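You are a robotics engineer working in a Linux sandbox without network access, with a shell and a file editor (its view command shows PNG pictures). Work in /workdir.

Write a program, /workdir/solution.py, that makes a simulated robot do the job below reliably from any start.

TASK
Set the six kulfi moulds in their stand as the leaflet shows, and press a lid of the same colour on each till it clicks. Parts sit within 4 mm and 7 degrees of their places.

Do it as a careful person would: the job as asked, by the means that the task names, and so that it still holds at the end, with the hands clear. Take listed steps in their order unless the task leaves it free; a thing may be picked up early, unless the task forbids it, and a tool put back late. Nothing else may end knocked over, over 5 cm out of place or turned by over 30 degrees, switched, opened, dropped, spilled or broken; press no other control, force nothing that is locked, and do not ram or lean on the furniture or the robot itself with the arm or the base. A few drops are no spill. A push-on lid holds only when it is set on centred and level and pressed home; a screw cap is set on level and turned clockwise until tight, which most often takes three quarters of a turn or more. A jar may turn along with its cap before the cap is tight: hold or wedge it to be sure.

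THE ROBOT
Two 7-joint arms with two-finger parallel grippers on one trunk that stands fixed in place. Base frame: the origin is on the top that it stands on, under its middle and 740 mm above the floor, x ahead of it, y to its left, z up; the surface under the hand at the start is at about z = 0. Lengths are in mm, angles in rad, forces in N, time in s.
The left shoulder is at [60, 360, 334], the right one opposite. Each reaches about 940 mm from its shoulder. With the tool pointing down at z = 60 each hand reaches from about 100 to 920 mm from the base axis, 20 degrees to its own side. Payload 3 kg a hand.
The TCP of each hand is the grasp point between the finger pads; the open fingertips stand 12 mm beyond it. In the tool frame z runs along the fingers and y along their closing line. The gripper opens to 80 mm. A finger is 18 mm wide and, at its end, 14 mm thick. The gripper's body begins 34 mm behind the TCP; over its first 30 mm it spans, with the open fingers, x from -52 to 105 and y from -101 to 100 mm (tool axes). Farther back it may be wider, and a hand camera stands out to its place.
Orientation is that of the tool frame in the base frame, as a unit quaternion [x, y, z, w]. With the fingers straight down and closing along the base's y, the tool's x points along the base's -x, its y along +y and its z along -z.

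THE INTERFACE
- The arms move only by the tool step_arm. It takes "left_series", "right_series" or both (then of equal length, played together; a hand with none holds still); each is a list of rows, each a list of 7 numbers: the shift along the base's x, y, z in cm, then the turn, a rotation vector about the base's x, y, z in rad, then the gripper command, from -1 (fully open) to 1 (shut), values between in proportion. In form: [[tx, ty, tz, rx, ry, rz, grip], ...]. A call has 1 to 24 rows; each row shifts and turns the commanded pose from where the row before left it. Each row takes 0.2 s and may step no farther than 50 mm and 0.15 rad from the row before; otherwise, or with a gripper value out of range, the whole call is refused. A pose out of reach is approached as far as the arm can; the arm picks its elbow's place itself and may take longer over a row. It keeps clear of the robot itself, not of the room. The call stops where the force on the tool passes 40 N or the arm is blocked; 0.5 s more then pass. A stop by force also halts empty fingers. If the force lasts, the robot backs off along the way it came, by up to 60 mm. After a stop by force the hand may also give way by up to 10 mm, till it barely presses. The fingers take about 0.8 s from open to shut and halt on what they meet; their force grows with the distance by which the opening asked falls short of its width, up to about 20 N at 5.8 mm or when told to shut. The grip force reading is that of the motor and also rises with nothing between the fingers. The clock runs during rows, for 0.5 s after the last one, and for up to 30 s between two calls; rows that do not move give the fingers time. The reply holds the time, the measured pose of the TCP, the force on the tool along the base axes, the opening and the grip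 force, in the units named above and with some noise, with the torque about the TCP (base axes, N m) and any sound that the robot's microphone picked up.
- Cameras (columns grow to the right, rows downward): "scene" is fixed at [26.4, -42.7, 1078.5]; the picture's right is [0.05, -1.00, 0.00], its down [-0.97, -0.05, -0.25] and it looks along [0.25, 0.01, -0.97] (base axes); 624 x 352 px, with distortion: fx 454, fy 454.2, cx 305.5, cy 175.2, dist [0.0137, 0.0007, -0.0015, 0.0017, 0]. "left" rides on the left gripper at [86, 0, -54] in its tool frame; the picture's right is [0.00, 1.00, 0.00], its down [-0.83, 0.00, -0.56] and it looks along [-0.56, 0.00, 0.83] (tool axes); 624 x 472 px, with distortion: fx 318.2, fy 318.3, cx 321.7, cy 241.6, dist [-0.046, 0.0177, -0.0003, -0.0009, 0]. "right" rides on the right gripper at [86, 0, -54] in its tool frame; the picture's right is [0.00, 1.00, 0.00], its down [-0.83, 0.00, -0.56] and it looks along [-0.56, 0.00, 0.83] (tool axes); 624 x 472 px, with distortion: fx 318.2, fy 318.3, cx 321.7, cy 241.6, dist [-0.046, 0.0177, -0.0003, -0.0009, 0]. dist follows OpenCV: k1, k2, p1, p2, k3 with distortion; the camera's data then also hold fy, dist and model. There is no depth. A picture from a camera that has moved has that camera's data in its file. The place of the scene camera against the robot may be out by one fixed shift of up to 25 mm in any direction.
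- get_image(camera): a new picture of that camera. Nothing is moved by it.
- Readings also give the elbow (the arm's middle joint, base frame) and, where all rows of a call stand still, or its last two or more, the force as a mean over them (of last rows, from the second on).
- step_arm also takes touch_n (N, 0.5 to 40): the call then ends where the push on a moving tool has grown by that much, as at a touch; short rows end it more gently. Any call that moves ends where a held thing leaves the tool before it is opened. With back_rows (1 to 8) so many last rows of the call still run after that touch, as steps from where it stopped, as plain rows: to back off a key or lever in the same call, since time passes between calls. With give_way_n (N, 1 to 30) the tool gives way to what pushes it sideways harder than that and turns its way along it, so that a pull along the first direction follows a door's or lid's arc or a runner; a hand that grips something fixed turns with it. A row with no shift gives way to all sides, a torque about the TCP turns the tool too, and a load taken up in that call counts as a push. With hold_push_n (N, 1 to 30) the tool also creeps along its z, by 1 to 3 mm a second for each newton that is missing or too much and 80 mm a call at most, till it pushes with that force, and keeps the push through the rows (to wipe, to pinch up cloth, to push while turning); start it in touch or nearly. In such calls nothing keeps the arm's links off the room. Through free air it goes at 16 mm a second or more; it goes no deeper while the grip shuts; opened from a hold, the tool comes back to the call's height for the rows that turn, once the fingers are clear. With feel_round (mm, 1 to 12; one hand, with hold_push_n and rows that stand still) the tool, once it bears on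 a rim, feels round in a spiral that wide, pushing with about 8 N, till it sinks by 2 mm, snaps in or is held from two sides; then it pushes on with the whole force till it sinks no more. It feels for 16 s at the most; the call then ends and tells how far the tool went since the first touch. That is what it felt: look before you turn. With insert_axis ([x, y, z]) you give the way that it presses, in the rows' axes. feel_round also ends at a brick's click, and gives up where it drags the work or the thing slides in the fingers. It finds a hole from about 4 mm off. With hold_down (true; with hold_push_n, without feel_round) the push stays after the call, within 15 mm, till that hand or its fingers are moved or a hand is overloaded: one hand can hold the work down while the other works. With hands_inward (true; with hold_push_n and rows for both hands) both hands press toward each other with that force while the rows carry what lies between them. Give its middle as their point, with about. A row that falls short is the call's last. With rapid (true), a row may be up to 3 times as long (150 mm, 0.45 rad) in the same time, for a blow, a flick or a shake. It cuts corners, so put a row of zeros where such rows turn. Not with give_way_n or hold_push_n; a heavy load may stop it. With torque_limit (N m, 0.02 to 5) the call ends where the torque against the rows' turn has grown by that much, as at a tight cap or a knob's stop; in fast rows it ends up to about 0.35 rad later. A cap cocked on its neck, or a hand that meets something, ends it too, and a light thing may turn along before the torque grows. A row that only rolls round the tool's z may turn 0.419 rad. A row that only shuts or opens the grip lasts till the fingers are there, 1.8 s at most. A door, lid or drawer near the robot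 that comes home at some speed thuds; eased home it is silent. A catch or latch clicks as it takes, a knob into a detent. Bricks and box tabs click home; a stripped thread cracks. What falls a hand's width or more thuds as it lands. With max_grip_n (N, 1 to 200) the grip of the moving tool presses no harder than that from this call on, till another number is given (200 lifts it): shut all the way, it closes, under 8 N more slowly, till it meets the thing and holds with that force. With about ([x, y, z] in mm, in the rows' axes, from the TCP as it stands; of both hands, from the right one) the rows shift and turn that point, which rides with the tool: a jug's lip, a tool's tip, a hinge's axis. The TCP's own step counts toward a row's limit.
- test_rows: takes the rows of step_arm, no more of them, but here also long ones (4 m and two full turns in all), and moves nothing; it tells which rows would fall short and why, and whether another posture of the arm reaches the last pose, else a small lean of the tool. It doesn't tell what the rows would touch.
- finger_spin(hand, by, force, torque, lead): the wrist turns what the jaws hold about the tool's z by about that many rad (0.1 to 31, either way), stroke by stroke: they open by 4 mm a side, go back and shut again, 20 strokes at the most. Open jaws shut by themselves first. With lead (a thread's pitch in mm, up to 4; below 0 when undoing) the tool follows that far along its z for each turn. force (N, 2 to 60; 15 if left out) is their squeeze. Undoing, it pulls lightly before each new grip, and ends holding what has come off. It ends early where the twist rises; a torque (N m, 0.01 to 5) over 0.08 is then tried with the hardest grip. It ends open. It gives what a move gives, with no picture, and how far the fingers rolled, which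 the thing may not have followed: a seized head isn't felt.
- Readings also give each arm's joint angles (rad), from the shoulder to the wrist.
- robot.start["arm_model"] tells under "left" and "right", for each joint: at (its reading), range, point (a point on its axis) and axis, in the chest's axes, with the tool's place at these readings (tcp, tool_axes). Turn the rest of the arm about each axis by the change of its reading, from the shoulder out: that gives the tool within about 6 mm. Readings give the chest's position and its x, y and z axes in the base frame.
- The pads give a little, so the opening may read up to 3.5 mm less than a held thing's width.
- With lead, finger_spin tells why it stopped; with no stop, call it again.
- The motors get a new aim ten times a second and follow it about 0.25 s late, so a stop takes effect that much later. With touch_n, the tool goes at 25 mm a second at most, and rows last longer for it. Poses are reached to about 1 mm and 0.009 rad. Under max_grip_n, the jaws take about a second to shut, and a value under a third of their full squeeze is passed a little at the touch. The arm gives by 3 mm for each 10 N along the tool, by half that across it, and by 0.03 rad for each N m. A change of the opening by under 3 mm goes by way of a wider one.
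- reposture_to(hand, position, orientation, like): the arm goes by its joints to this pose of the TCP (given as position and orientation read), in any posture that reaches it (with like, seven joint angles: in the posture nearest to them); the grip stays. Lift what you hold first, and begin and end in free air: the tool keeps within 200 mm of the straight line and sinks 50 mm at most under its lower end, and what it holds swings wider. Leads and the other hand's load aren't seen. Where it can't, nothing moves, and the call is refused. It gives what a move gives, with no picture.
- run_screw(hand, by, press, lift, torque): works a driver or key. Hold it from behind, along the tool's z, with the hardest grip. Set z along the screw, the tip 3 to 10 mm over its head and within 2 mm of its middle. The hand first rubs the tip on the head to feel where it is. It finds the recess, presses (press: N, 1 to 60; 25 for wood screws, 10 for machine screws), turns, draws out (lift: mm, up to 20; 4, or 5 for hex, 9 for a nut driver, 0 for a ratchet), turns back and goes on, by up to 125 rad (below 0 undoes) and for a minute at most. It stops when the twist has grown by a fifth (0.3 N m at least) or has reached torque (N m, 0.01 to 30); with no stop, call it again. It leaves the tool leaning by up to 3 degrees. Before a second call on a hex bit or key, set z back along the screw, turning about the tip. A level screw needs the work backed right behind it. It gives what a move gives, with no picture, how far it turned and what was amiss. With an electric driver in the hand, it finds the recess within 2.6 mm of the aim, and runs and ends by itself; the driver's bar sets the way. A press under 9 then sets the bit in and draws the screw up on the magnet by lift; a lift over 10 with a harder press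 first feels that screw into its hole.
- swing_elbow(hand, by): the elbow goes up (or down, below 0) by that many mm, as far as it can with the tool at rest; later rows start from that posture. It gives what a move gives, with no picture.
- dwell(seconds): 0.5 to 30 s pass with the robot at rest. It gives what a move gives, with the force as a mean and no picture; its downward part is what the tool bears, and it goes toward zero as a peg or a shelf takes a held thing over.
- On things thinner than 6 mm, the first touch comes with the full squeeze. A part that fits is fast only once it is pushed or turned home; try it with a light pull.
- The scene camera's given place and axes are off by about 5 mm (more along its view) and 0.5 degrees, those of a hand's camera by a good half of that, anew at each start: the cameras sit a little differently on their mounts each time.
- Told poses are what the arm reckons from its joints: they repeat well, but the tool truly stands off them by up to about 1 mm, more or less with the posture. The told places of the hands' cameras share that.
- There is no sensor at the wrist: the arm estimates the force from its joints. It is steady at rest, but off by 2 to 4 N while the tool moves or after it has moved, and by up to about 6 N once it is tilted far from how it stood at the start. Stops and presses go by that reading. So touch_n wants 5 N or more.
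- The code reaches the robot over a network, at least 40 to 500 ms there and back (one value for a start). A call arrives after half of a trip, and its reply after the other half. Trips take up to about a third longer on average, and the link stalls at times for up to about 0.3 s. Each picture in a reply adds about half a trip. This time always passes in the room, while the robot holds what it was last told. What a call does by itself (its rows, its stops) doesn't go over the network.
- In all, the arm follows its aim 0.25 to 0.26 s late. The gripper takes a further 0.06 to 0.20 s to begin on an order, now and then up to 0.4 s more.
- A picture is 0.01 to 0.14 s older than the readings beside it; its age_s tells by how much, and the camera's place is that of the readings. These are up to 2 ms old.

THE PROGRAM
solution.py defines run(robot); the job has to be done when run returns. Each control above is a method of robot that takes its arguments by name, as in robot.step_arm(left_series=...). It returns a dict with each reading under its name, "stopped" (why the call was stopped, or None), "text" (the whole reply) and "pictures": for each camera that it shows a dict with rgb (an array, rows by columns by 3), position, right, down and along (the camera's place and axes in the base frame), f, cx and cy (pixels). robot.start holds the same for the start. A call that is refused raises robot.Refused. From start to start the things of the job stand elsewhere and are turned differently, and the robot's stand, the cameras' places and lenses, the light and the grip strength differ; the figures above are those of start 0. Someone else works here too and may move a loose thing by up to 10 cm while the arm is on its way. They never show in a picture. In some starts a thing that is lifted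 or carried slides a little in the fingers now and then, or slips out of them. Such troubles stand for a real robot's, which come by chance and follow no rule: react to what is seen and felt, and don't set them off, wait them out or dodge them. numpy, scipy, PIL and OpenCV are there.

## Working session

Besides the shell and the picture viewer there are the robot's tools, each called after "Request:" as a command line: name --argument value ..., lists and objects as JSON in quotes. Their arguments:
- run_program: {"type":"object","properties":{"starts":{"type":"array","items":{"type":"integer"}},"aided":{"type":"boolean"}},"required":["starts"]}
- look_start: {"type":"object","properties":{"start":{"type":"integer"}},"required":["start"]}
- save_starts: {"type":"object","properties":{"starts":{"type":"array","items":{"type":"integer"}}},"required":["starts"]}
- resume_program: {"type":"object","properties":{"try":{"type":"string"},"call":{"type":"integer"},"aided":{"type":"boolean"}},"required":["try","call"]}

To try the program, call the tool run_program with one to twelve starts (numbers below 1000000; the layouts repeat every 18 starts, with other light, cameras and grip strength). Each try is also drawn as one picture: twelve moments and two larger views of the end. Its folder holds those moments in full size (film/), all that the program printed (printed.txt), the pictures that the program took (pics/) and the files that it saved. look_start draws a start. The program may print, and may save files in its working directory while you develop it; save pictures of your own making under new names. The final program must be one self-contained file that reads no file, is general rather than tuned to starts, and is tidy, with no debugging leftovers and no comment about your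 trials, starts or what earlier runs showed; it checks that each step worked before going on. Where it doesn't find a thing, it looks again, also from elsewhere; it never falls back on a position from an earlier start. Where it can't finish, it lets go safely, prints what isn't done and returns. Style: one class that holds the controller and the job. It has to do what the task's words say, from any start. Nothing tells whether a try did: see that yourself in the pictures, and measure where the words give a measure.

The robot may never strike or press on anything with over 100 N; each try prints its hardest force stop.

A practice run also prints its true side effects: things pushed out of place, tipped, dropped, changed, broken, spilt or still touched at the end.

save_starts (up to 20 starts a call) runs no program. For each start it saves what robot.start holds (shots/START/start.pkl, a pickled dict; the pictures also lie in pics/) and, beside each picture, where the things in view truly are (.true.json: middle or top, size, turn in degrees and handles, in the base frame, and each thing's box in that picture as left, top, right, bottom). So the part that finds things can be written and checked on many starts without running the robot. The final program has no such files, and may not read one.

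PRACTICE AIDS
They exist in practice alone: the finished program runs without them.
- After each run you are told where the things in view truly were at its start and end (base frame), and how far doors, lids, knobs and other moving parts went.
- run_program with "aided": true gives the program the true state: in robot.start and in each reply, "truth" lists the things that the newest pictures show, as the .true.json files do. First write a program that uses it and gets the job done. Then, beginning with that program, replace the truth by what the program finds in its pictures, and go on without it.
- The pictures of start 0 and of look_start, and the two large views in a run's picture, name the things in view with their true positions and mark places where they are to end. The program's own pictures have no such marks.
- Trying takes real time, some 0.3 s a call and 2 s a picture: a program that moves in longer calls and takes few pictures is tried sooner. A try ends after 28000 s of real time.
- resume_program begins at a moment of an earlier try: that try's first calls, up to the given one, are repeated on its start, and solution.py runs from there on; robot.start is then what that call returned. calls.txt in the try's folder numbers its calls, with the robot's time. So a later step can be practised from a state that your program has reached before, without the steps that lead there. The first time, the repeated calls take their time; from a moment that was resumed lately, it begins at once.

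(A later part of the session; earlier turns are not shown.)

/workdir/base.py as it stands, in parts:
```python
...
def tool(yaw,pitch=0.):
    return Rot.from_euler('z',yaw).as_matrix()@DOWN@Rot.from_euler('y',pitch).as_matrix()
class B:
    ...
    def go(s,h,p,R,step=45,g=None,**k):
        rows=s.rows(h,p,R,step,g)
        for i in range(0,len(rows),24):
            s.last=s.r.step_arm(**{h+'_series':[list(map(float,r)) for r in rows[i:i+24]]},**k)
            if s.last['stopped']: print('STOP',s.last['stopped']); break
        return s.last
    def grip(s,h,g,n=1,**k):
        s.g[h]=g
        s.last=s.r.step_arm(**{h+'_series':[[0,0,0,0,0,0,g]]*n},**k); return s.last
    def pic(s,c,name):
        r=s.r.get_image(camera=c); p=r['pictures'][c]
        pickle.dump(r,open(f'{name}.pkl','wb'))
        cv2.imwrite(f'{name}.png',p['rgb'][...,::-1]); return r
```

View /workdir/v/a.png

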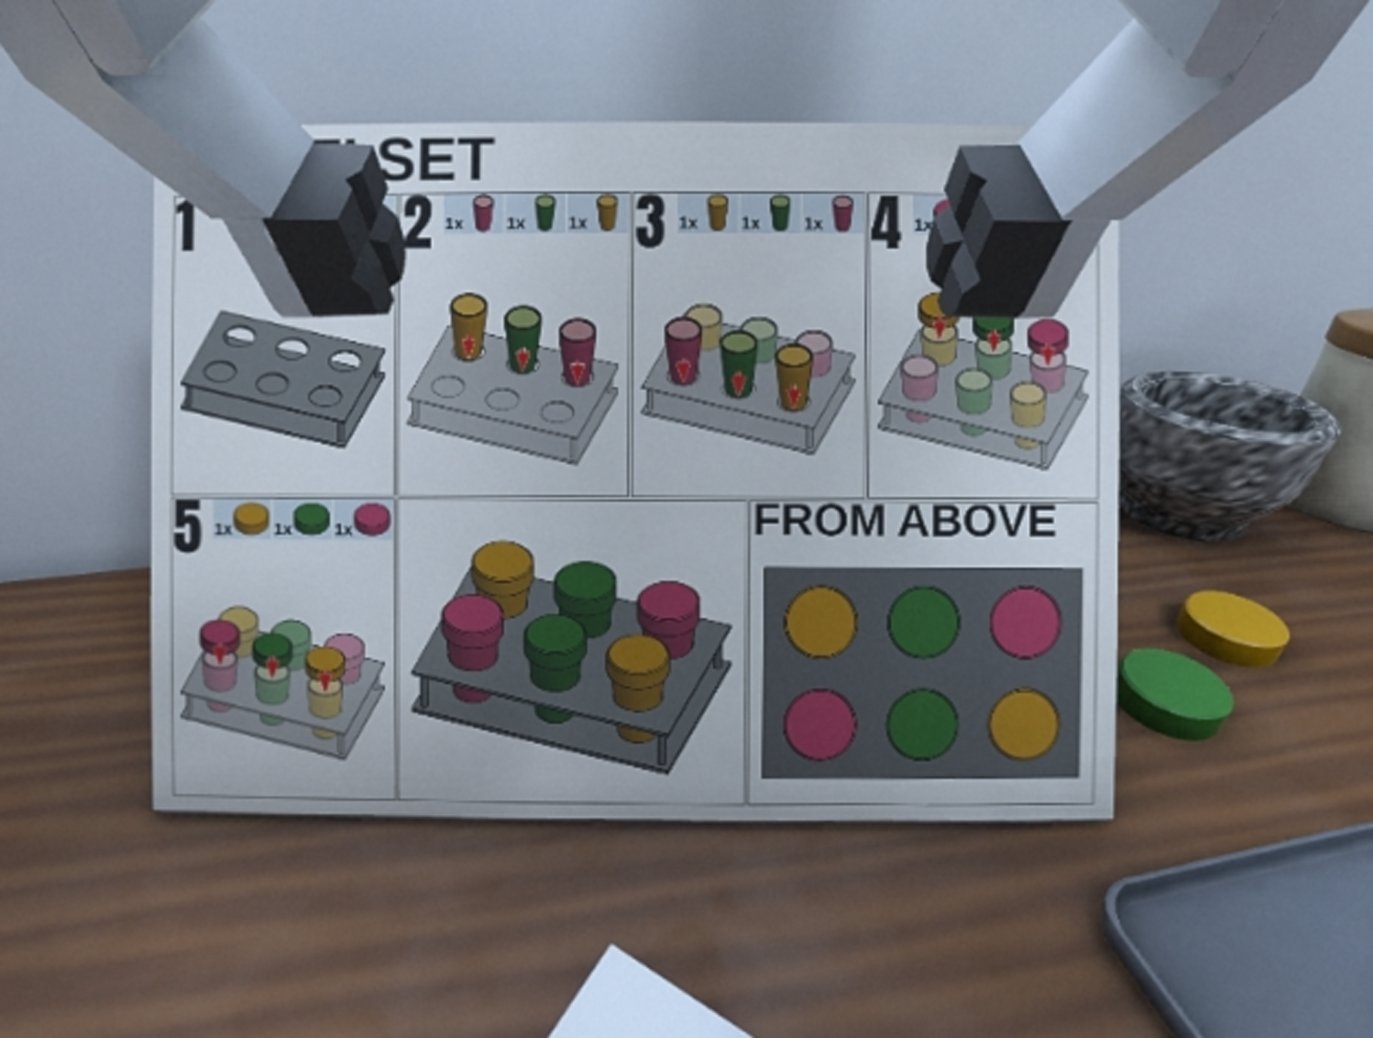

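View /workdir/v/b.png

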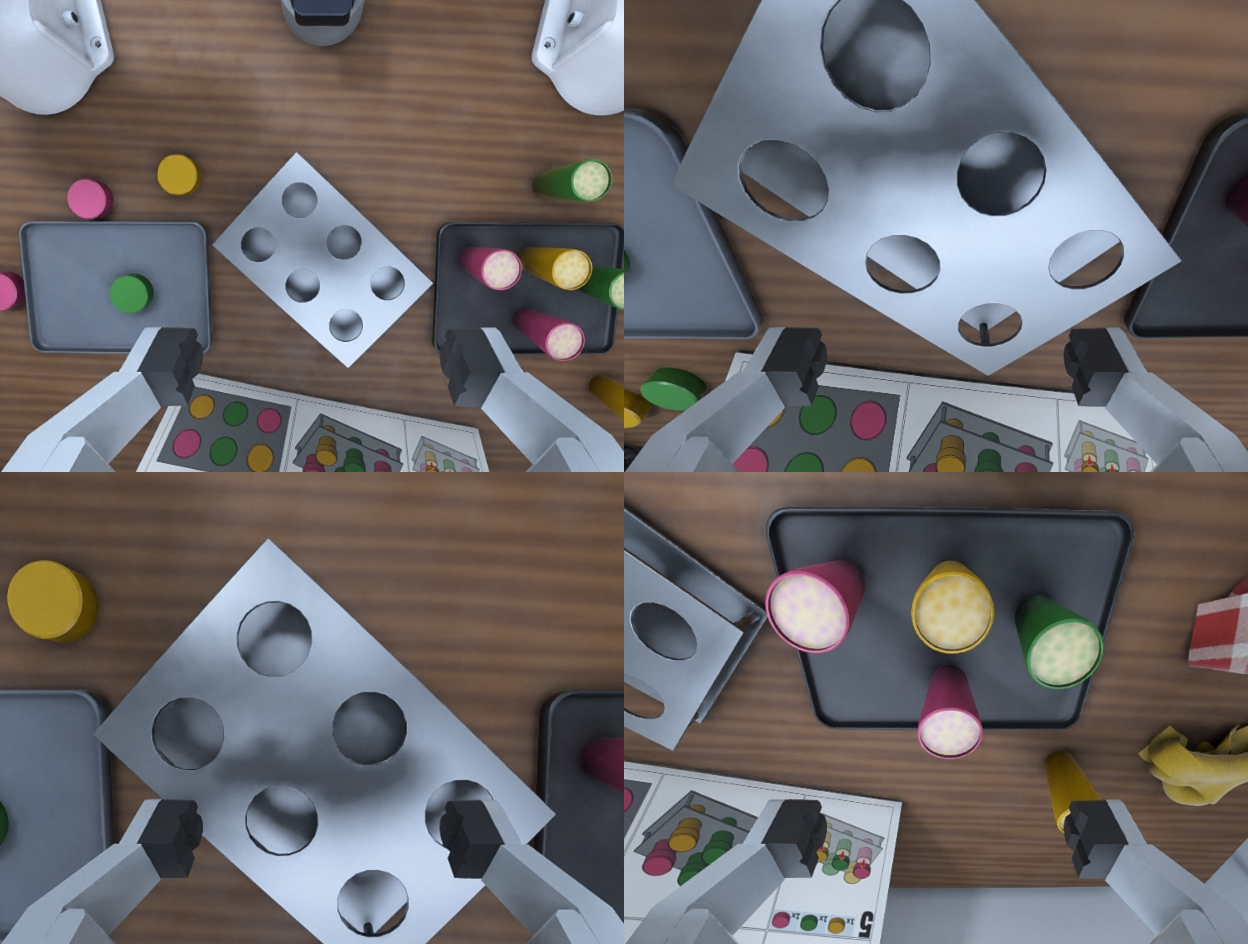

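```bash
cd /workdir; cat > geo.py <<'E'
import numpy as np, cv2, pickle, json
def project(p,X):
    X=np.asarray(X,float); d=X-np.asarray(p['position'])
    z=d@np.asarray(p['along']); x=d@np.asarray(p['right'])/z; y=d@np.asarray(p['down'])/z
    k1,k2,p1,p2,k3=p['dist']; r2=x*x+y*y; k=1+r2*(k1+r2*(k2+r2*k3))
    xd=x*k+2*p1*x*y+p2*(r2+2*x*x); yd=y*k+p1*(r2+2*y*y)+2*p2*x*y
    return np.stack([p['f']*xd+p['cx'],p['fy']*yd+p['cy']],-1)
def rays(p,uv):
    K=np.array([[p['f'],0,p['cx']],[0,p['fy'],p['cy']],[0,0,1]])
    n=cv2.undistortPoints(np.asarray(uv,float).reshape(-1,1,2),K,np.asarray(p['dist'],float)).reshape(-1,2)
    return n[:,:1]*np.asarray(p['right'])+n[:,1:]*np.asarray(p['down'])+np.asarray(p['along'])
def plane(p,uv,z):
    d=rays(p,uv); o=np.asarray(p['position']); return o+d*((z-o[2])/d[:,2])[:,None]
def ortho(p,c,yaw,w,h,z,s):
    u,v=np.meshgrid((np.arange(int(w*s))-w*s/2)/s,(np.arange(int(h*s))-h*s/2)/s)
    cs,sn=np.cos(yaw),np.sin(yaw)
    X=np.stack([c[0]+cs*u+sn*v,c[1]+sn*u-cs*v,np.full_like(u,z)],-1)
    m=project(p,X).astype(np.float32)
    return cv2.remap(p['rgb'],m[...,0],m[...,1],cv2.INTER_CUBIC)
def loadpic(path):
    p=json.load(open(path[:-4]+'.json')); p={k:(np.array(v) if isinstance(v,list) else v) for k,v in p.items()}
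    p['rgb']=cv2.imread(path)[...,::-1].copy(); return p
E
python3 -c "
from geo import *
ims=[]
for n in ('top3','top2'):
    p=pickle.load(open(f'runs/003_start0/{n}.pkl','rb'))['pictures']['left']
    o=ortho(p,(319,2),np.radians(47),260,180,46,4).copy()
    for i in (-76,0,76):
        for j in (-38,38): cv2.circle(o,(520+i*4,360+j*4),21*4,(255,0,0),1)
    cv2.rectangle(o,(520-448,360-296),(520+448,360+296),(255,0,0),1)
    ims.append(o)
cv2.imwrite('v/a.png',np.vstack(ims)[...,::-1])
"
```

```text
(no output)
```

View /workdir/v/a.png

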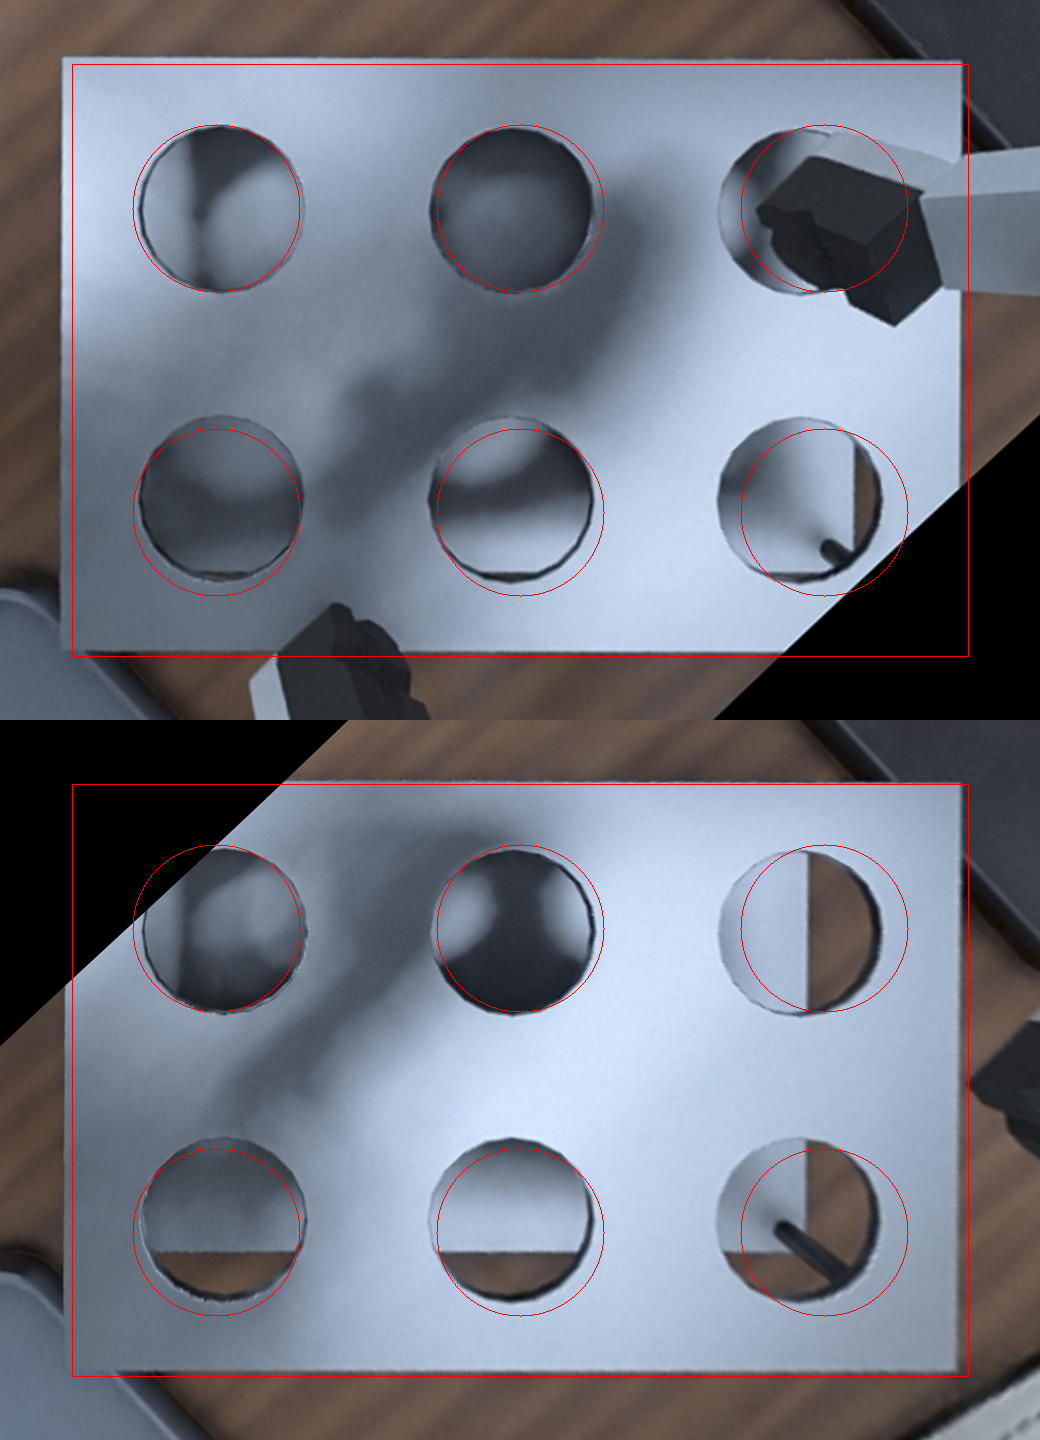

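```bash
cd /workdir; cat >> base.py <<'E'
    def show(s,h,tag=''):
        r=s.last
        print(tag,r['time_s'],r[h+'_position'],'F',r[h+'_force'],'T',r[h+'_ft_torque'],'gap',r[h+'_finger_gap'],r[h+'_finger_force'],'stop',r['stopped'],{k:v for k,v in r.items() if not k.startswith(('left_','right_','chest','time','text','truth','pictures','stopped')) and 'joints allow' not in k})
    def truth(s,near,c='scene',name='t'):
        r=s.pic(c,name)
        for t in r['truth']:
            if 'kulfi' in t['name'] or 'lid' in t['name']:
                if np.hypot(t['centre'][0]-near[0],t['centre'][1]-near[1])<45: print('    ',{k:v for k,v in t.items() if k!='box'})
E
cat base.py > solution.py; cat >> solution.py <<'E'
def run(robot):
    b=B(robot)
    a=np.radians(47); c=np.array([319,2.]); u=np.array([np.cos(a),np.sin(a)]); v=np.array([-u[1],u[0]])
    H=lambda i,j:c+72*i*u+36*j*v
    h='left'
    for k,(m,hole) in enumerate([((318,275),H(1,-1)),((319,196),H(-1,-1)),((401,275),H(1,1))]):
        R=tool([0.78,0.0,0.0][k]) if k else tool(0.78)
        b.go(h,[*m,150],R,g=-0.6); b.pic(h,f'a{k}')
        b.go(h,[*m,70],R,step=25); b.show(h,'down')
        b.grip(h,1); b.show(h,'grip'); b.pic(h,f'b{k}')
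        b.go(h,[*m,175],R,step=25); b.show(h,'up'); b.truth(m,h,f'c{k}')
        R=tool(0)
        b.go(h,[*hole,175],R,step=35); b.go(h,[*hole,125],R,step=25); b.truth(hole,h,f'd{k}')
        b.go(h,[*hole,80],R,step=10); b.show(h,'in')
        b.go(h,[*hole,60],R,step=3,touch_n=6); b.show(h,'touch'); b.truth(hole,h,f'e{k}')
        b.grip(h,-0.6); b.show(h,'open')
        b.go(h,[*hole,150],R,step=25); b.truth(hole,h,f'f{k}')
    b.go(h,[450,400,300],tool(0))
    h='right'
    for k,(m,z,hole,off) in enumerate([((365,-253),4,H(1,-1),0),((364,-434),0,H(-1,-1),2),((535,-271),0,H(1,1),4)]):
        R=tool(0 if k!=1 else 1.57)
        b.go(h,[*m,130],R,g=-0.75); b.pic(h,f'g{k}')
        b.go(h,[*m,z+14],R,step=25); b.show(h,'down')
        b.grip(h,1); b.show(h,'grip'); b.pic(h,f'h{k}')
        b.go(h,[*m,130],R,step=25); b.show(h,'up'); b.truth(m,h,f'i{k}')
        R=tool(0); hole=hole+[off,0]
        b.go(h,[*hole,130],R,step=35); b.go(h,[*hole,112],R,step=25); b.truth(hole,h,f'j{k}')
        b.go(h,[*hole,70],R,step=3,touch_n=6); b.show(h,'touch'); b.truth(hole,h,f'k{k}')
        for q in range(14):
            b.last=robot.step_arm(right_series=[[0,0,-0.1,0,0,0,1],[0,0,0,0,0,0,1],[0,0,0,0,0,0,1]]); b.show(h,f'  push{q}')
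            if b.last[h+'_force'][2]>32 or b.last['stopped']: break
        b.truth(hole,h,f'l{k}')
        b.grip(h,-0.75); b.show(h,'open')
        b.go(h,[*hole,150],R,step=25); b.truth(hole,h,f'm{k}')
E
```

```text
(no output)
```

Request:
run_program --starts '[0]' --aided true

```text
start 0: the program ran to its end; ended at 218 s after 138 calls; force stops 1, the hardest at 40 N; side effects: none; picture: runs/004_start0/film.png
truly, at the start (base frame, mm): kulfi stand middle [319.0, 2.0, 23.0], turned 47.0 degrees; yellow kulfi mould middle [318.0, 275.0, 43.0], turned 90.0 degrees; green kulfi mould middle [342.0, 342.0, 43.0], turned 140.0 degrees; pink kulfi mould middle [319.0, 196.0, 43.0], turned 90.0 degrees; pink kulfi mould middle [401.0, 275.0, 43.0], turned 90.0 degrees; green kulfi mould middle [221.0, 291.0, 39.0], turned 15.0 degrees; yellow kulfi mould middle [501.0, 396.0, 39.0], turned 105.0 degrees; yellow mould lid middle [571.0, -349.0, 8.0], turned -152.0 degrees; green mould lid middle [535.0, -271.0, 8.0], turned -93.0 degrees; pink mould lid middle [241.0, -303.0, 8.0], turned -11.0 degrees; pink mould lid middle [364.0, -434.0, 8.0], turned 90.0 degrees; green mould lid middle [365.0, -253.0, 12.0], turned -84.0 degrees; yellow mould lid middle [211.0, -183.0, 8.0], turned -158.0 degrees; kulfi leaflet middle [615.0, -3.0, 133.0], turned -102.0 degrees; small black tray middle [360.0, 275.0, 7.0], turned -90.0 degrees; stone mortar middle [700.0, -440.0, 45.0], turned -90.0 degrees
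truly, at the end (base frame, mm): kulfi stand middle [319.0, 2.0, 23.0], turned 47.0 degrees; yellow kulfi mould middle [395.0, 30.0, 46.0], turned 45.0 degrees; green kulfi mould middle [342.0, 342.0, 43.0], turned 140.0 degrees; pink kulfi mould middle [296.0, -74.0, 46.0], turned 90.0 degrees; pink kulfi mould middle [342.0, 80.0, 46.0], turned 89.0 degrees; green kulfi mould middle [221.0, 291.0, 39.0], turned 15.0 degrees; yellow kulfi mould middle [501.0, 396.0, 39.0], turned 105.0 degrees; yellow mould lid middle [571.0, -349.0, 8.0], turned -152.0 degrees; green mould lid middle [535.0, -271.0, 8.0], turned -93.0 degrees; pink mould lid middle [296.0, -74.0, 84.0], turned 3.0 degrees; green mould lid middle [395.0, 30.0, 82.0], turned -84.0 degrees; yellow mould lid middle [211.0, -183.0, 8.0], turned -158.0 degrees; small black tray middle [360.0, 275.0, 7.0], turned -90.0 degrees; kulfi leaflet middle [634.0, 0.0, 133.0], turned -98.0 degrees; yellow dishcloth middle [490.0, 556.0, 18.0], its own corners [[447.0, 566.0, 6.0], [489.0, 481.0, 1.0], [544.0, 589.0, 6.0], [499.0, 669.0, 2.0]], 25% lying open; red checked cloth middle [301.0, 570.0, 24.0], its own corners [[383.0, 573.0, 1.0], [331.0, 473.0, 1.0], [215.0, 457.0, 18.0], [347.0, 616.0, 1.0]], 21% lying open
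s line, as far along as the tool got {'stops so far': '1, the hardest at 40 N'}
     {'name': 'pink kulfi mould', 'centre': [342.0, 79.0, 46.0], 'size': [45.0, 45.0, 78.0], 'yaw': 89.0, 'tilt': 0, 'foot_top_z': [7.0, 85.0]}
  push0 193.4 [347.0, 79.0, 97.3] F [0.2, 1.2, 2.5] T [-0.3, -0.09, 0.22] gap 0.0 15.5 stop None {'stops so far': '1, the hardest at 40 N'}
  push1 195.0 [346.7, 79.1, 97.3] F [1.2, 0.2, 4.0] T [-0.29, 0.0, 0.16] gap 0.0 15.5 stop None {'stops so far': '1, the hardest at 40 N'}
  push2 196.6 [347.1, 79.0, 97.3] F [0.4, -0.8, 6.9] T [-0.24, 0.21, 0.25] gap 0.0 16.0 stop None {'stops so far': '1, the hardest at 40 N'}
  push3 198.2 [346.8, 79.2, 97.3] F [1.1, -1.6, 9.4] T [-0.29, 0.17, 0.22] gap 0.0 15.5 stop None {'stops so far': '1, the hardest at 40 N'}
  push4 199.7 [347.2, 78.9, 97.2] F [-0.8, -1.1, 11.3] T [-0.25, 0.17, 0.32] gap 0.0 15.6 stop None {'stops so far': '1, the hardest at 40 N'}
  push5 201.3 [347.0, 79.2, 97.3] F [-0.4, -2.7, 14.3] T [-0.31, 0.07, 0.29] gap 0.0 14.9 stop None {'stops so far': '1, the hardest at 40 N'}
  push6 202.9 [347.0, 78.9, 97.2] F [-0.4, -2.0, 15.6] T [-0.29, 0.11, 0.33] gap 0.0 15.0 stop None {'stops so far': '1, the hardest at 40 N'}
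  push7 204.4 [347.2, 79.1, 97.2] F [-0.8, -3.3, 18.3] T [-0.27, 0.22, 0.35] gap 0.0 15.0 stop None {'stops so far': '1, the hardest at 40 N'}
  push8 206.0 [347.4, 79.1, 97.2] F [-2.0, -4.2, 21.3] T [-0.26, 0.23, 0.32] gap 0.0 15.1 stop None {'stops so far': '1, the hardest at 40 N'}
  push9 207.7 [347.5, 79.1, 97.2] F [-2.1, -5.0, 24.0] T [-0.24, 0.29, 0.26] gap 0.0 15.5 stop None {'stops so far': '1, the hardest at 40 N'}
  push10 209.2 [347.6, 79.8, 97.2] F [-3.8, -4.9, 27.7] T [-0.21, 0.21, 0.1] gap 0.0 15.5 stop None {'stops so far': '1, the hardest at 40 N'}
  push11 210.8 [347.6, 79.8, 97.2] F [-3.5, -4.8, 29.2] T [-0.41, 0.29, 0.19] gap 0.0 15.3 stop None {'stops so far': '1, the hardest at 40 N'}
  push12 212.3 [347.6, 79.9, 97.2] F [-4.3, -5.8, 32.4] T [-0.37, 0.22, 0.3] gap 0.0 15.1 stop None {'stops so far': '1, the hardest at 40 N'}
     {'name': 'pink kulfi mould', 'centre': [342.0, 80.0, 46.0], 'size': [45.0, 45.0, 78.0], 'yaw': 89.0, 'tilt': 1, 'foot_top_z': [7.0, 86.0]}
open 215.7 [347.6, 79.9, 97.2] F [0.4, 2.0, -0.4] T [-0.18, -0.09, 0.26] gap 70.3 0.0 stop None {'stops so far': '1, the hardest at 40 N'}
     {'name': 'pink kulfi mould', 'centre': [342.0, 80.0, 46.0], 'size': [45.0, 45.0, 78.0], 'yaw': 89.0, 'tilt': 0, 'foot_top_z': [7.0, 85.0]}
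```

```bash
cd /workdir/runs/004_start0; sed "s/'size': \[[^]]*\], //; s/'stops so far': '[^']*'//; s/'name': //" printed.txt | cut -c1-260 | head -95
```

```text
down 5.7 [317.4, 275.3, 70.0] F [-1.7, 1.7, 0.9] T [-0.41, -0.35, 0.04] gap 64.0 0.1 stop None {}
grip 8.1 [317.4, 275.3, 70.0] F [-2.4, 1.3, 0.5] T [-0.34, -0.4, 0.06] gap 43.6 20.1 stop None {}
up 10.7 [317.6, 275.1, 175.5] F [-1.5, 0.7, -3.4] T [-0.24, -0.3, -0.02] gap 43.6 20.5 stop None {}
     {'yellow kulfi mould', 'centre': [318.0, 276.0, 148.0], 'yaw': 90.0, 'tilt': 0, 'foot_top_z': [109.0, 188.0]}
     {'yellow kulfi mould', 'centre': [395.0, 31.0, 98.0], 'yaw': 45.0, 'tilt': 1, 'foot_top_z': [59.0, 137.0]}
in 18.4 [394.6, 28.8, 80.5] F [-3.0, 2.4, -1.1] T [-0.43, -0.33, -0.05] gap 43.6 20.7 stop None {}
STOP stopped in row 4 (left hand): the force on the tool changed by as much as was asked; the commanded pose now lies on the row's line, as far along as the tool got
touch 20.3 [394.7, 29.9, 72.9] F [-3.9, 2.0, 0.2] T [-0.39, -0.47, -0.13] gap 43.6 20.3 stop stopped in row 4 (left hand): the force on the tool changed by as much as was asked; the commanded pose now lies on the row's line, as far along as the tool got {}
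     {'yellow kulfi mould', 'centre': [395.0, 30.0, 46.0], 'yaw': 45.0, 'tilt': 0, 'foot_top_z': [7.0, 85.0]}
open 22.6 [394.6, 29.8, 72.9] F [-3.1, 1.3, 0.5] T [-0.3, -0.45, -0.1] gap 63.4 0.0 stop None {}
     {'yellow kulfi mould', 'centre': [395.0, 30.0, 46.0], 'yaw': 45.0, 'tilt': 0, 'foot_top_z': [7.0, 85.0]}
down 29.8 [319.7, 195.9, 69.9] F [-2.1, 1.5, 1.4] T [-0.42, -0.35, -0.03] gap 63.4 0.1 stop None {}
grip 31.9 [319.7, 195.6, 70.0] F [-1.9, 1.8, 1.0] T [-0.48, -0.32, 0.01] gap 44.6 19.8 stop None {}
up 34.6 [318.0, 195.7, 175.5] F [-1.5, -0.2, -1.7] T [-0.12, -0.2, -0.07] gap 44.6 19.5 stop None {}
     {'pink kulfi mould', 'centre': [318.0, 196.0, 148.0], 'yaw': 90.0, 'tilt': 1, 'foot_top_z': [109.0, 187.0]}
     {'pink kulfi mould', 'centre': [295.0, -75.0, 98.0], 'yaw': 90.0, 'tilt': 0, 'foot_top_z': [59.0, 137.0]}
in 41.9 [296.3, -75.3, 79.9] F [-2.5, -0.3, -0.6] T [-0.15, -0.39, -0.07] gap 44.6 20.6 stop None {}
STOP stopped in row 4 (left hand): the force on the tool changed by as much as was asked; the commanded pose now lies on the row's line, as far along as the tool got
touch 43.8 [296.2, -75.8, 73.0] F [-1.7, 1.7, 0.2] T [-0.47, -0.19, -0.1] gap 44.6 19.7 stop stopped in row 4 (left hand): the force on the tool changed by as much as was asked; the commanded pose now lies on the row's line, as far along as the tool got {}
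     {'pink kulfi mould', 'centre': [295.0, -75.0, 46.0], 'yaw': 90.0, 'tilt': 0, 'foot_top_z': [7.0, 85.0]}
open 45.9 [296.2, -75.7, 72.9] F [-1.7, 1.6, 0.0] T [-0.43, -0.27, -0.08] gap 63.6 0.0 stop None {}
     {'pink kulfi mould', 'centre': [295.0, -75.0, 46.0], 'yaw': 90.0, 'tilt': 0, 'foot_top_z': [7.0, 85.0]}
down 53.9 [402.0, 275.1, 70.1] F [-2.9, 1.3, 1.3] T [-0.37, -0.33, 0.04] gap 63.6 0.2 stop None {}
grip 55.8 [401.9, 275.0, 70.3] F [-2.4, 2.7, 2.0] T [-0.48, -0.15, -0.05] gap 44.6 20.0 stop None {}
up 58.5 [400.2, 274.5, 174.5] F [-1.7, -0.5, -1.1] T [-0.24, -0.22, -0.09] gap 44.6 20.2 stop None {}
     {'pink kulfi mould', 'centre': [400.0, 275.0, 147.0], 'yaw': 89.0, 'tilt': 0, 'foot_top_z': [108.0, 186.0]}
     {'pink kulfi mould', 'centre': [342.0, 80.0, 98.0], 'yaw': 90.0, 'tilt': 0, 'foot_top_z': [59.0, 137.0]}
in 65.9 [342.1, 79.1, 79.8] F [-3.0, 1.7, 0.1] T [-0.33, -0.39, -0.22] gap 44.6 20.4 stop None {}
STOP stopped in row 5 (left hand): the force on the tool changed by as much as was asked; the commanded pose now lies on the row's line, as far along as the tool got
touch 67.9 [342.6, 79.3, 73.4] F [-2.0, 1.0, 1.3] T [-0.21, -0.22, -0.11] gap 44.6 19.8 stop stopped in row 5 (left hand): the force on the tool changed by as much as was asked; the commanded pose now lies on the row's line, as far along as the tool got {}
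     {'pink kulfi mould', 'centre': [342.0, 79.0, 46.0], 'yaw': 89.0, 'tilt': 0, 'foot_top_z': [7.0, 85.0]}
open 70.2 [342.6, 79.3, 73.4] F [-0.8, 1.1, 0.2] T [-0.19, -0.12, -0.1] gap 63.6 0.0 stop None {}
     {'pink kulfi mould', 'centre': [342.0, 79.0, 46.0], 'yaw': 89.0, 'tilt': 0, 'foot_top_z': [7.0, 85.0]}
down 80.8 [365.2, -253.7, 17.6] F [1.5, -0.6, 1.9] T [-0.05, 0.11, 0.24] gap 69.9 0.0 stop None {}
grip 82.9 [365.3, -253.6, 17.9] F [1.7, -0.6, 1.4] T [-0.02, 0.15, 0.38] gap 50.4 20.2 stop None {}
up 85.5 [364.3, -252.6, 130.2] F [0.6, 0.3, -1.6] T [-0.11, 0.05, 0.19] gap 50.4 20.0 stop None {}
     {'green mould lid', 'centre': [365.0, -252.0, 125.0], 'yaw': -84.0, 'tilt': 0, 'foot_top_z': [116.0, 133.0]}
     {'yellow kulfi mould', 'centre': [395.0, 30.0, 46.0], 'yaw': 45.0, 'tilt': 0, 'foot_top_z': [7.0, 85.0]}
     {'green mould lid', 'centre': [394.0, 30.0, 107.0], 'yaw': -84.0, 'tilt': 0, 'foot_top_z': [98.0, 115.0]}
STOP stopped in row 8 (right hand): the force on the tool changed by as much as was asked; the commanded pose now lies on the row's line, as far along as the tool got
touch 93.9 [395.4, 30.0, 97.0] F [-0.4, 1.0, -1.0] T [-0.04, -0.04, 0.24] gap 50.4 19.4 stop stopped in row 8 (right hand): the force on the tool changed by as much as was asked; the commanded pose now lies on the row's line, as far along as the tool got {}
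     {'yellow kulfi mould', 'centre': [395.0, 30.0, 46.0], 'yaw': 45.0, 'tilt': 0, 'foot_top_z': [7.0, 85.0]}
     {'green mould lid', 'centre': [395.0, 30.0, 91.0], 'yaw': -84.0, 'tilt': 0, 'foot_top_z': [82.0, 99.0]}
  push0 96.3 [395.2, 30.3, 95.5] F [-0.2, 0.4, -0.2] T [-0.01, 0.02, 0.23] gap 50.4 20.0 stop None {}
  push1 97.9 [395.3, 30.1, 94.4] F [-0.5, 1.5, 0.5] T [-0.11, -0.09, 0.2] gap 50.4 20.6 stop None {}
  push2 99.5 [395.3, 30.1, 93.4] F [0.3, 0.0, 0.5] T [-0.01, 0.01, 0.14] gap 50.4 19.8 stop None {}
  push3 101.0 [395.5, 29.9, 92.4] F [0.8, 0.6, 0.0] T [-0.11, -0.03, 0.21] gap 50.4 20.3 stop None {}
  push4 102.7 [395.3, 30.1, 91.5] F [1.1, 0.1, -0.9] T [-0.07, 0.05, 0.26] gap 50.4 19.6 stop None {}
  push5 104.3 [395.3, 30.1, 90.4] F [1.4, 0.7, -1.5] T [-0.08, 0.08, 0.25] gap 50.4 19.9 stop None {}
  push6 105.9 [395.3, 30.1, 90.4] F [1.3, 0.9, -1.7] T [-0.1, 0.1, 0.25] gap 50.4 19.6 stop None {}
  push7 107.4 [395.4, 29.8, 89.4] F [1.1, 1.2, -0.4] T [-0.18, 0.18, 0.34] gap 50.4 19.6 stop None {}
  push8 109.0 [395.2, 29.7, 88.2] F [-0.6, 0.2, 0.6] T [-0.27, 0.18, 0.26] gap 50.4 20.3 stop None {'heard': 'snap'}
  push9 110.6 [395.2, 29.7, 88.2] F [-0.9, 0.3, 2.1] T [-0.28, 0.12, 0.26] gap 50.4 20.0 stop None {}
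  push10 112.2 [395.2, 29.8, 88.2] F [-1.4, -0.5, 4.4] T [-0.27, 0.13, 0.27] gap 50.4 20.2 stop None {}
  push11 113.8 [395.3, 29.8, 88.1] F [-2.1, -1.3, 7.0] T [-0.27, 0.12, 0.22] gap 50.4 20.5 stop None {}
  push12 115.5 [395.3, 29.9, 88.1] F [-2.8, -2.3, 10.1] T [-0.25, 0.11, 0.25] gap 50.4 20.1 stop None {}
  push13 117.0 [395.3, 29.9, 88.1] F [-3.6, -3.3, 12.3] T [-0.24, 0.07, 0.24] gap 50.4 20.1 stop None {}
     {'yellow kulfi mould', 'centre': [395.0, 30.0, 46.0], 'yaw': 45.0, 'tilt': 0, 'foot_top_z': [7.0, 85.0]}
     {'green mould lid', 'centre': [395.0, 30.0, 82.0], 'yaw': -84.0, 'tilt': 0, 'foot_top_z': [74.0, 91.0]}
open 119.8 [395.2, 29.9, 88.1] F [0.0, 0.7, 0.0] T [-0.07, 0.01, 0.31] gap 70.5 0.1 stop None {}
     {'yellow kulfi mould', 'centre': [395.0, 30.0, 46.0], 'yaw': 45.0, 'tilt': 0, 'foot_top_z': [7.0, 85.0]}
     {'green mould lid', 'centre': [395.0, 30.0, 82.0], 'yaw': -84.0, 'tilt': 0, 'foot_top_z': [74.0, 91.0]}
down 129.8 [363.6, -433.6, 13.8] F [-1.0, 1.8, 0.5] T [-0.18, -0.04, 0.2] gap 70.5 0.1 stop None {}
grip 131.8 [364.0, -433.8, 15.0] F [-1.5, 0.7, 2.9] T [-0.12, -0.09, 0.25] gap 50.7 20.4 stop None {}
up 134.6 [362.9, -434.4, 129.3] F [0.7, 1.8, -1.8] T [-0.23, -0.03, 0.25] gap 50.7 19.8 stop None {}
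     {'pink mould lid', 'centre': [364.0, -434.0, 123.0], 'yaw': 90.0, 'tilt': 0, 'foot_top_z': [115.0, 132.0]}
     {'pink kulfi mould', 'centre': [295.0, -75.0, 46.0], 'yaw': 90.0, 'tilt': 0, 'foot_top_z': [7.0, 85.0]}
     {'pink mould lid', 'centre': [300.0, -75.0, 106.0], 'yaw': 0.0, 'tilt': 0, 'foot_top_z': [98.0, 114.0]}
STOP stopped in row 7 (right hand): the force on the tool changed by as much as was asked; the commanded pose now lies on the row's line, as far along as the tool got
touch 143.7 [298.7, -74.6, 96.6] F [-0.5, -0.4, 1.0] T [-0.1, -0.16, 0.27] gap 50.7 20.1 stop stopped in row 7 (right hand): the force on the tool changed by as much as was asked; the commanded pose now lies on the row's line, as far along as the tool got {}
     {'pink kulfi mould', 'centre': [295.0, -75.0, 46.0], 'yaw': 90.0, 'tilt': 0, 'foot_top_z': [7.0, 85.0]}
     {'pink mould lid', 'centre': [300.0, -75.0, 91.0], 'yaw': 0.0, 'tilt': 9, 'foot_top_z': [78.0, 103.0]}
  push0 145.9 [298.7, -74.7, 96.5] F [0.0, 0.0, 0.2] T [-0.12, -0.09, 0.29] gap 50.7 20.1 stop None {}
  push1 147.5 [298.6, -75.2, 95.8] F [-0.7, -1.1, 3.0] T [0.04, -0.09, 0.26] gap 50.7 20.5 stop None {}
  push2 149.1 [298.4, -75.2, 95.5] F [-1.3, -1.4, 3.5] T [0.05, -0.09, 0.28] gap 50.7 19.9 stop None {}
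  push3 150.6 [298.3, -75.1, 94.6] F [-0.4, -0.4, 3.9] T [0.04, 0.1, 0.27] gap 50.7 19.8 stop None {}
  push4 152.2 [298.3, -75.0, 93.3] F [-0.2, -0.1, 4.2] T [-0.05, 0.04, 0.34] gap 50.7 20.3 stop None {}
  push5 153.9 [298.2, -75.0, 92.9] F [-0.9, -0.1, 5.5] T [-0.05, 0.03, 0.25] gap 50.7 19.8 stop None {}
  push6 155.6 [298.5, -75.2, 92.7] F [-1.4, 0.9, 10.0] T [-0.13, 0.01, 0.25] gap 50.7 20.1 stop None {}
  push7 157.3 [299.2, -74.2, 92.8] F [-1.6, -1.4, 14.2] T [-0.18, 0.06, 0.28] gap 50.7 19.6 stop None {}
  push8 158.9 [299.1, -74.3, 92.8] F [-0.8, -0.6, 14.2] T [-0.27, 0.02, 0.24] gap 50.7 19.7 stop None {}
  push9 160.5 [299.2, -74.3, 92.6] F [-1.0, -1.5, 17.7] T [-0.3, 0.05, 0.25] gap 50.7 19.9 stop None {}
  push10 162.1 [299.3, -74.7, 90.9] F [-0.1, -0.5, 15.4] T [-0.38, 0.08, 0.35] gap 50.8 19.8 stop None {}
  push11 163.7 [299.3, -74.5, 89.5] F [-0.8, -1.0, 17.3] T [-0.32, 0.0, 0.26] gap 50.8 19.7 stop None {}
  push12 165.3 [299.3, -74.5, 89.5] F [-0.7, -0.8, 16.9] T [-0.36, -0.02, 0.24] gap 50.8 19.9 stop None {}
  push13 166.9 [299.3, -74.4, 89.4] F [-2.1, -2.9, 20.7] T [-0.31, -0.03, 0.29] gap 50.8 20.5 stop None {}
     {'pink kulfi mould', 'centre': [296.0, -74.0, 46.0], 'yaw': 90.0, 'tilt': 0, 'foot_top_z': [7.0, 85.0]}
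     {'pink mould lid', 'centre': [301.0, -74.0, 87.0], 'yaw': 1.0, 'tilt': 17, 'foot_top_z': [71.0, 102.0]}
open 170.4 [299.2, -74.0, 90.1] F [0.5, 0.6, -1.1] T [-0.09, 0.06, 0.26] gap 69.8 0.0 stop None {}
     {'pink kulfi mould', 'centre': [296.0, -74.0, 46.0], 'yaw': 90.0, 'tilt': 0, 'foot_top_z': [7.0, 85.0]}
     {'pink mould lid', 'centre': [300.0, -74.0, 87.0], 'yaw': 1.0, 'tilt': 16, 'foot_top_z': [72.0, 103.0]}
STOP stopped in row 5 (right hand): the force on the tool passed its limit at 40 N (the readings are from after the stop); the commanded pose is now the measured one
down 177.9 [534.7, -271.2, 46.1] F [0.1, 0.9, -0.8] T [-0.16, -0.08, 0.3] gap 69.8 0.1 stop stopped in row 5 (right hand): the force on the tool passed its limit at 40 N (the readings are from after the stop); the commanded pose is now the measured one {}
grip 179.7 [534.9, -271.5, 46.6] F [-0.1, 1.1, -1.0] T [-0.16, 0.03, 0.25] gap 0.0 15.1 stop None {}
up 182.2 [534.0, -271.3, 129.6] F [0.3, 1.5, -0.8] T [-0.17, -0.02, 0.36] gap 0.0 15.4 stop None {}
```

```bash
cd /workdir; cat > mont.py <<'E'
import sys,cv2,numpy as np
out,cols,sc=sys.argv[1],int(sys.argv[2]),float(sys.argv[3])
ims=[]
for f in sys.argv[4:]:
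    i=cv2.imread(f); c=np.zeros((472,624,3),np.uint8)
    if i.shape[1]>624 or i.shape[0]>472:
        k=min(624/i.shape[1],472/i.shape[0]); i=cv2.resize(i,None,fx=k,fy=k,interpolation=cv2.INTER_AREA)
    c[:i.shape[0],:i.shape[1]]=i[:472,:624]
    c=cv2.resize(c,None,fx=sc,fy=sc,interpolation=cv2.INTER_AREA); cv2.putText(c,f.split('/')[-1][:-4],(3,14),0,0.5,(0,255,255),1); ims.append(c)
while len(ims)%cols: ims.append(ims[0]*0)
cv2.imwrite(out,np.vstack([np.hstack(ims[i:i+cols]) for i in range(0,len(ims),cols)]))
E
cd runs/004_start0; python3 ../../mont.py ../../v/a.png 4 0.66 {a0,b0,d1,f1,g0,h0,j0,k0,l0,m0,j1,l1}.png
```

```text
(no output)
```

View /workdir/v/a.png

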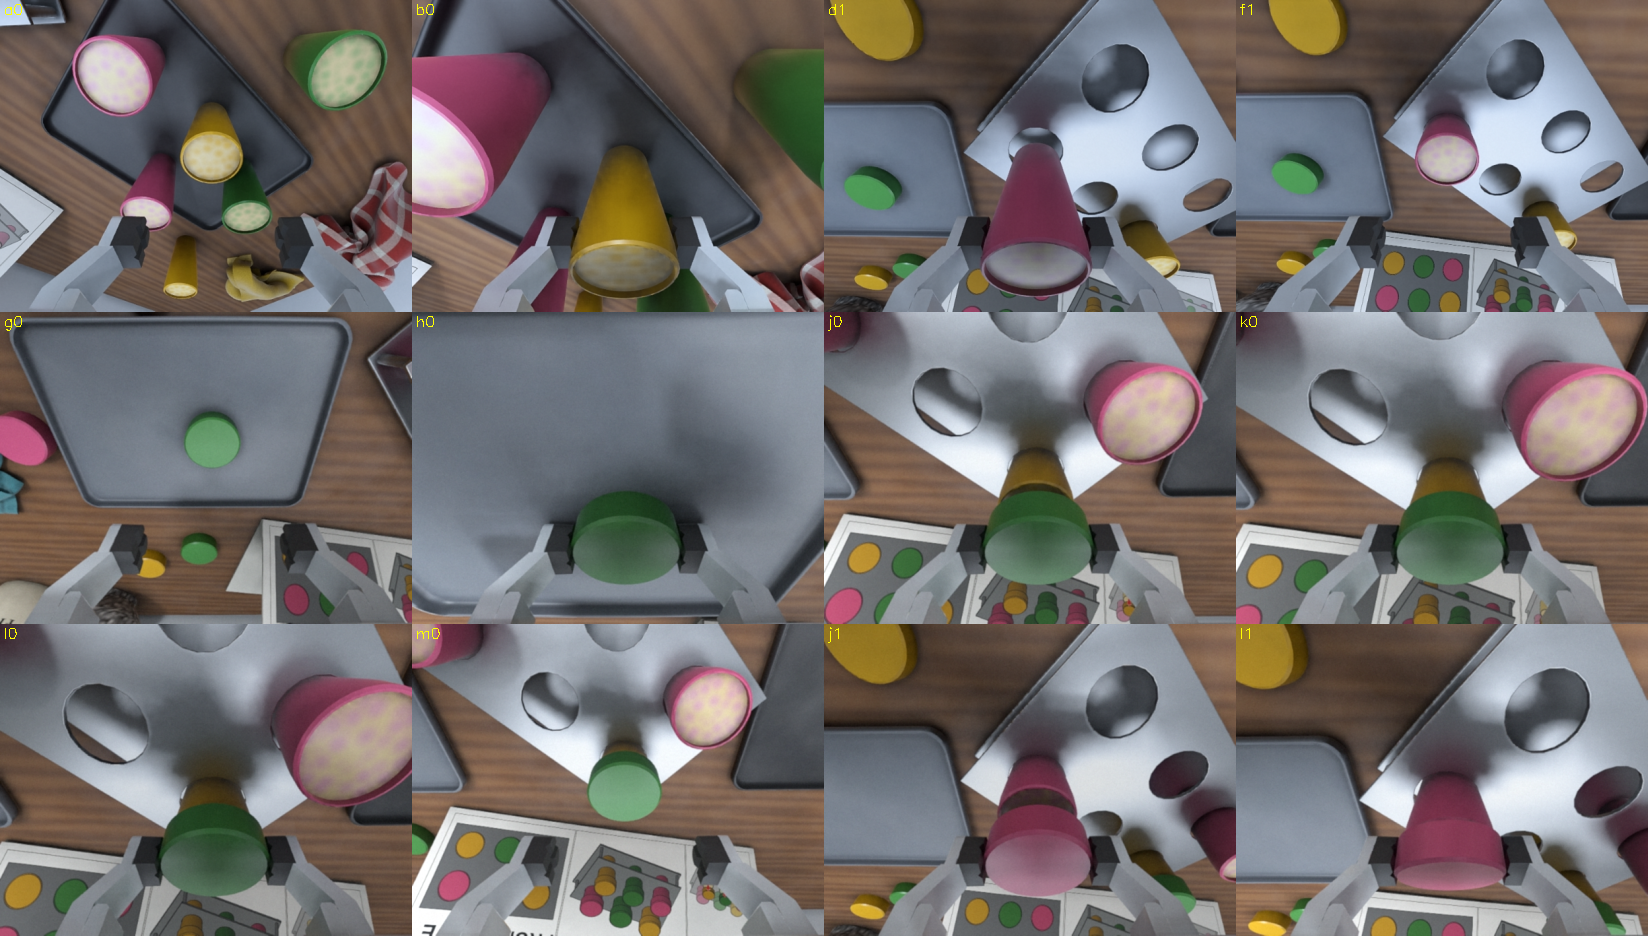

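```bash
cd /workdir; cat > t1.py <<'E'
from geo import *
from scipy.spatial.transform import Rotation as Rot
out=[]
for i in (3,4,5,13,14,15):
    s=pickle.load(open(f'shots/{i}/start.pkl','rb')); p=s['pictures']['scene']
    k=4; im=cv2.resize(p['rgb'],None,fx=k,fy=k,interpolation=cv2.INTER_CUBIC)
    T=np.array(s['right_position']); R=Rot.from_quat(s['right_orientation']).as_matrix()
    def box(lo,hi,col):
        c=np.array([[x,y,z] for x in (lo[0],hi[0]) for y in (lo[1],hi[1]) for z in (lo[2],hi[2])])
        uv=(project(p,T+c@R.T)+.5)*k
        for a in range(8):
            for b in (1,2,4):
                if not a&b: cv2.line(im,tuple(uv[a].astype(int)),tuple(uv[a|b].astype(int)),col,1)
    box((-32,-102,-100),(32,102,-34),(255,0,0)); box((-9,40,-6),(9,54,12),(0,255,0)); box((-9,-54,-6),(9,-40,12),(0,255,0)); box((72,-14,-85),(105,14,-42),(0,0,255))
    c=((project(p,T+[0,0,60])+.5)*k).astype(int)
    im=np.pad(im,((400,400),(400,400),(0,0))); c+=400
    out.append(im[c[1]-270:c[1]+270,c[0]-330:c[0]+290])
cv2.imwrite('v/a.png',np.vstack([np.hstack(out[:3]),np.hstack(out[3:])])[...,::-1])
E
python3 t1.py
```

```text
(no output)
```

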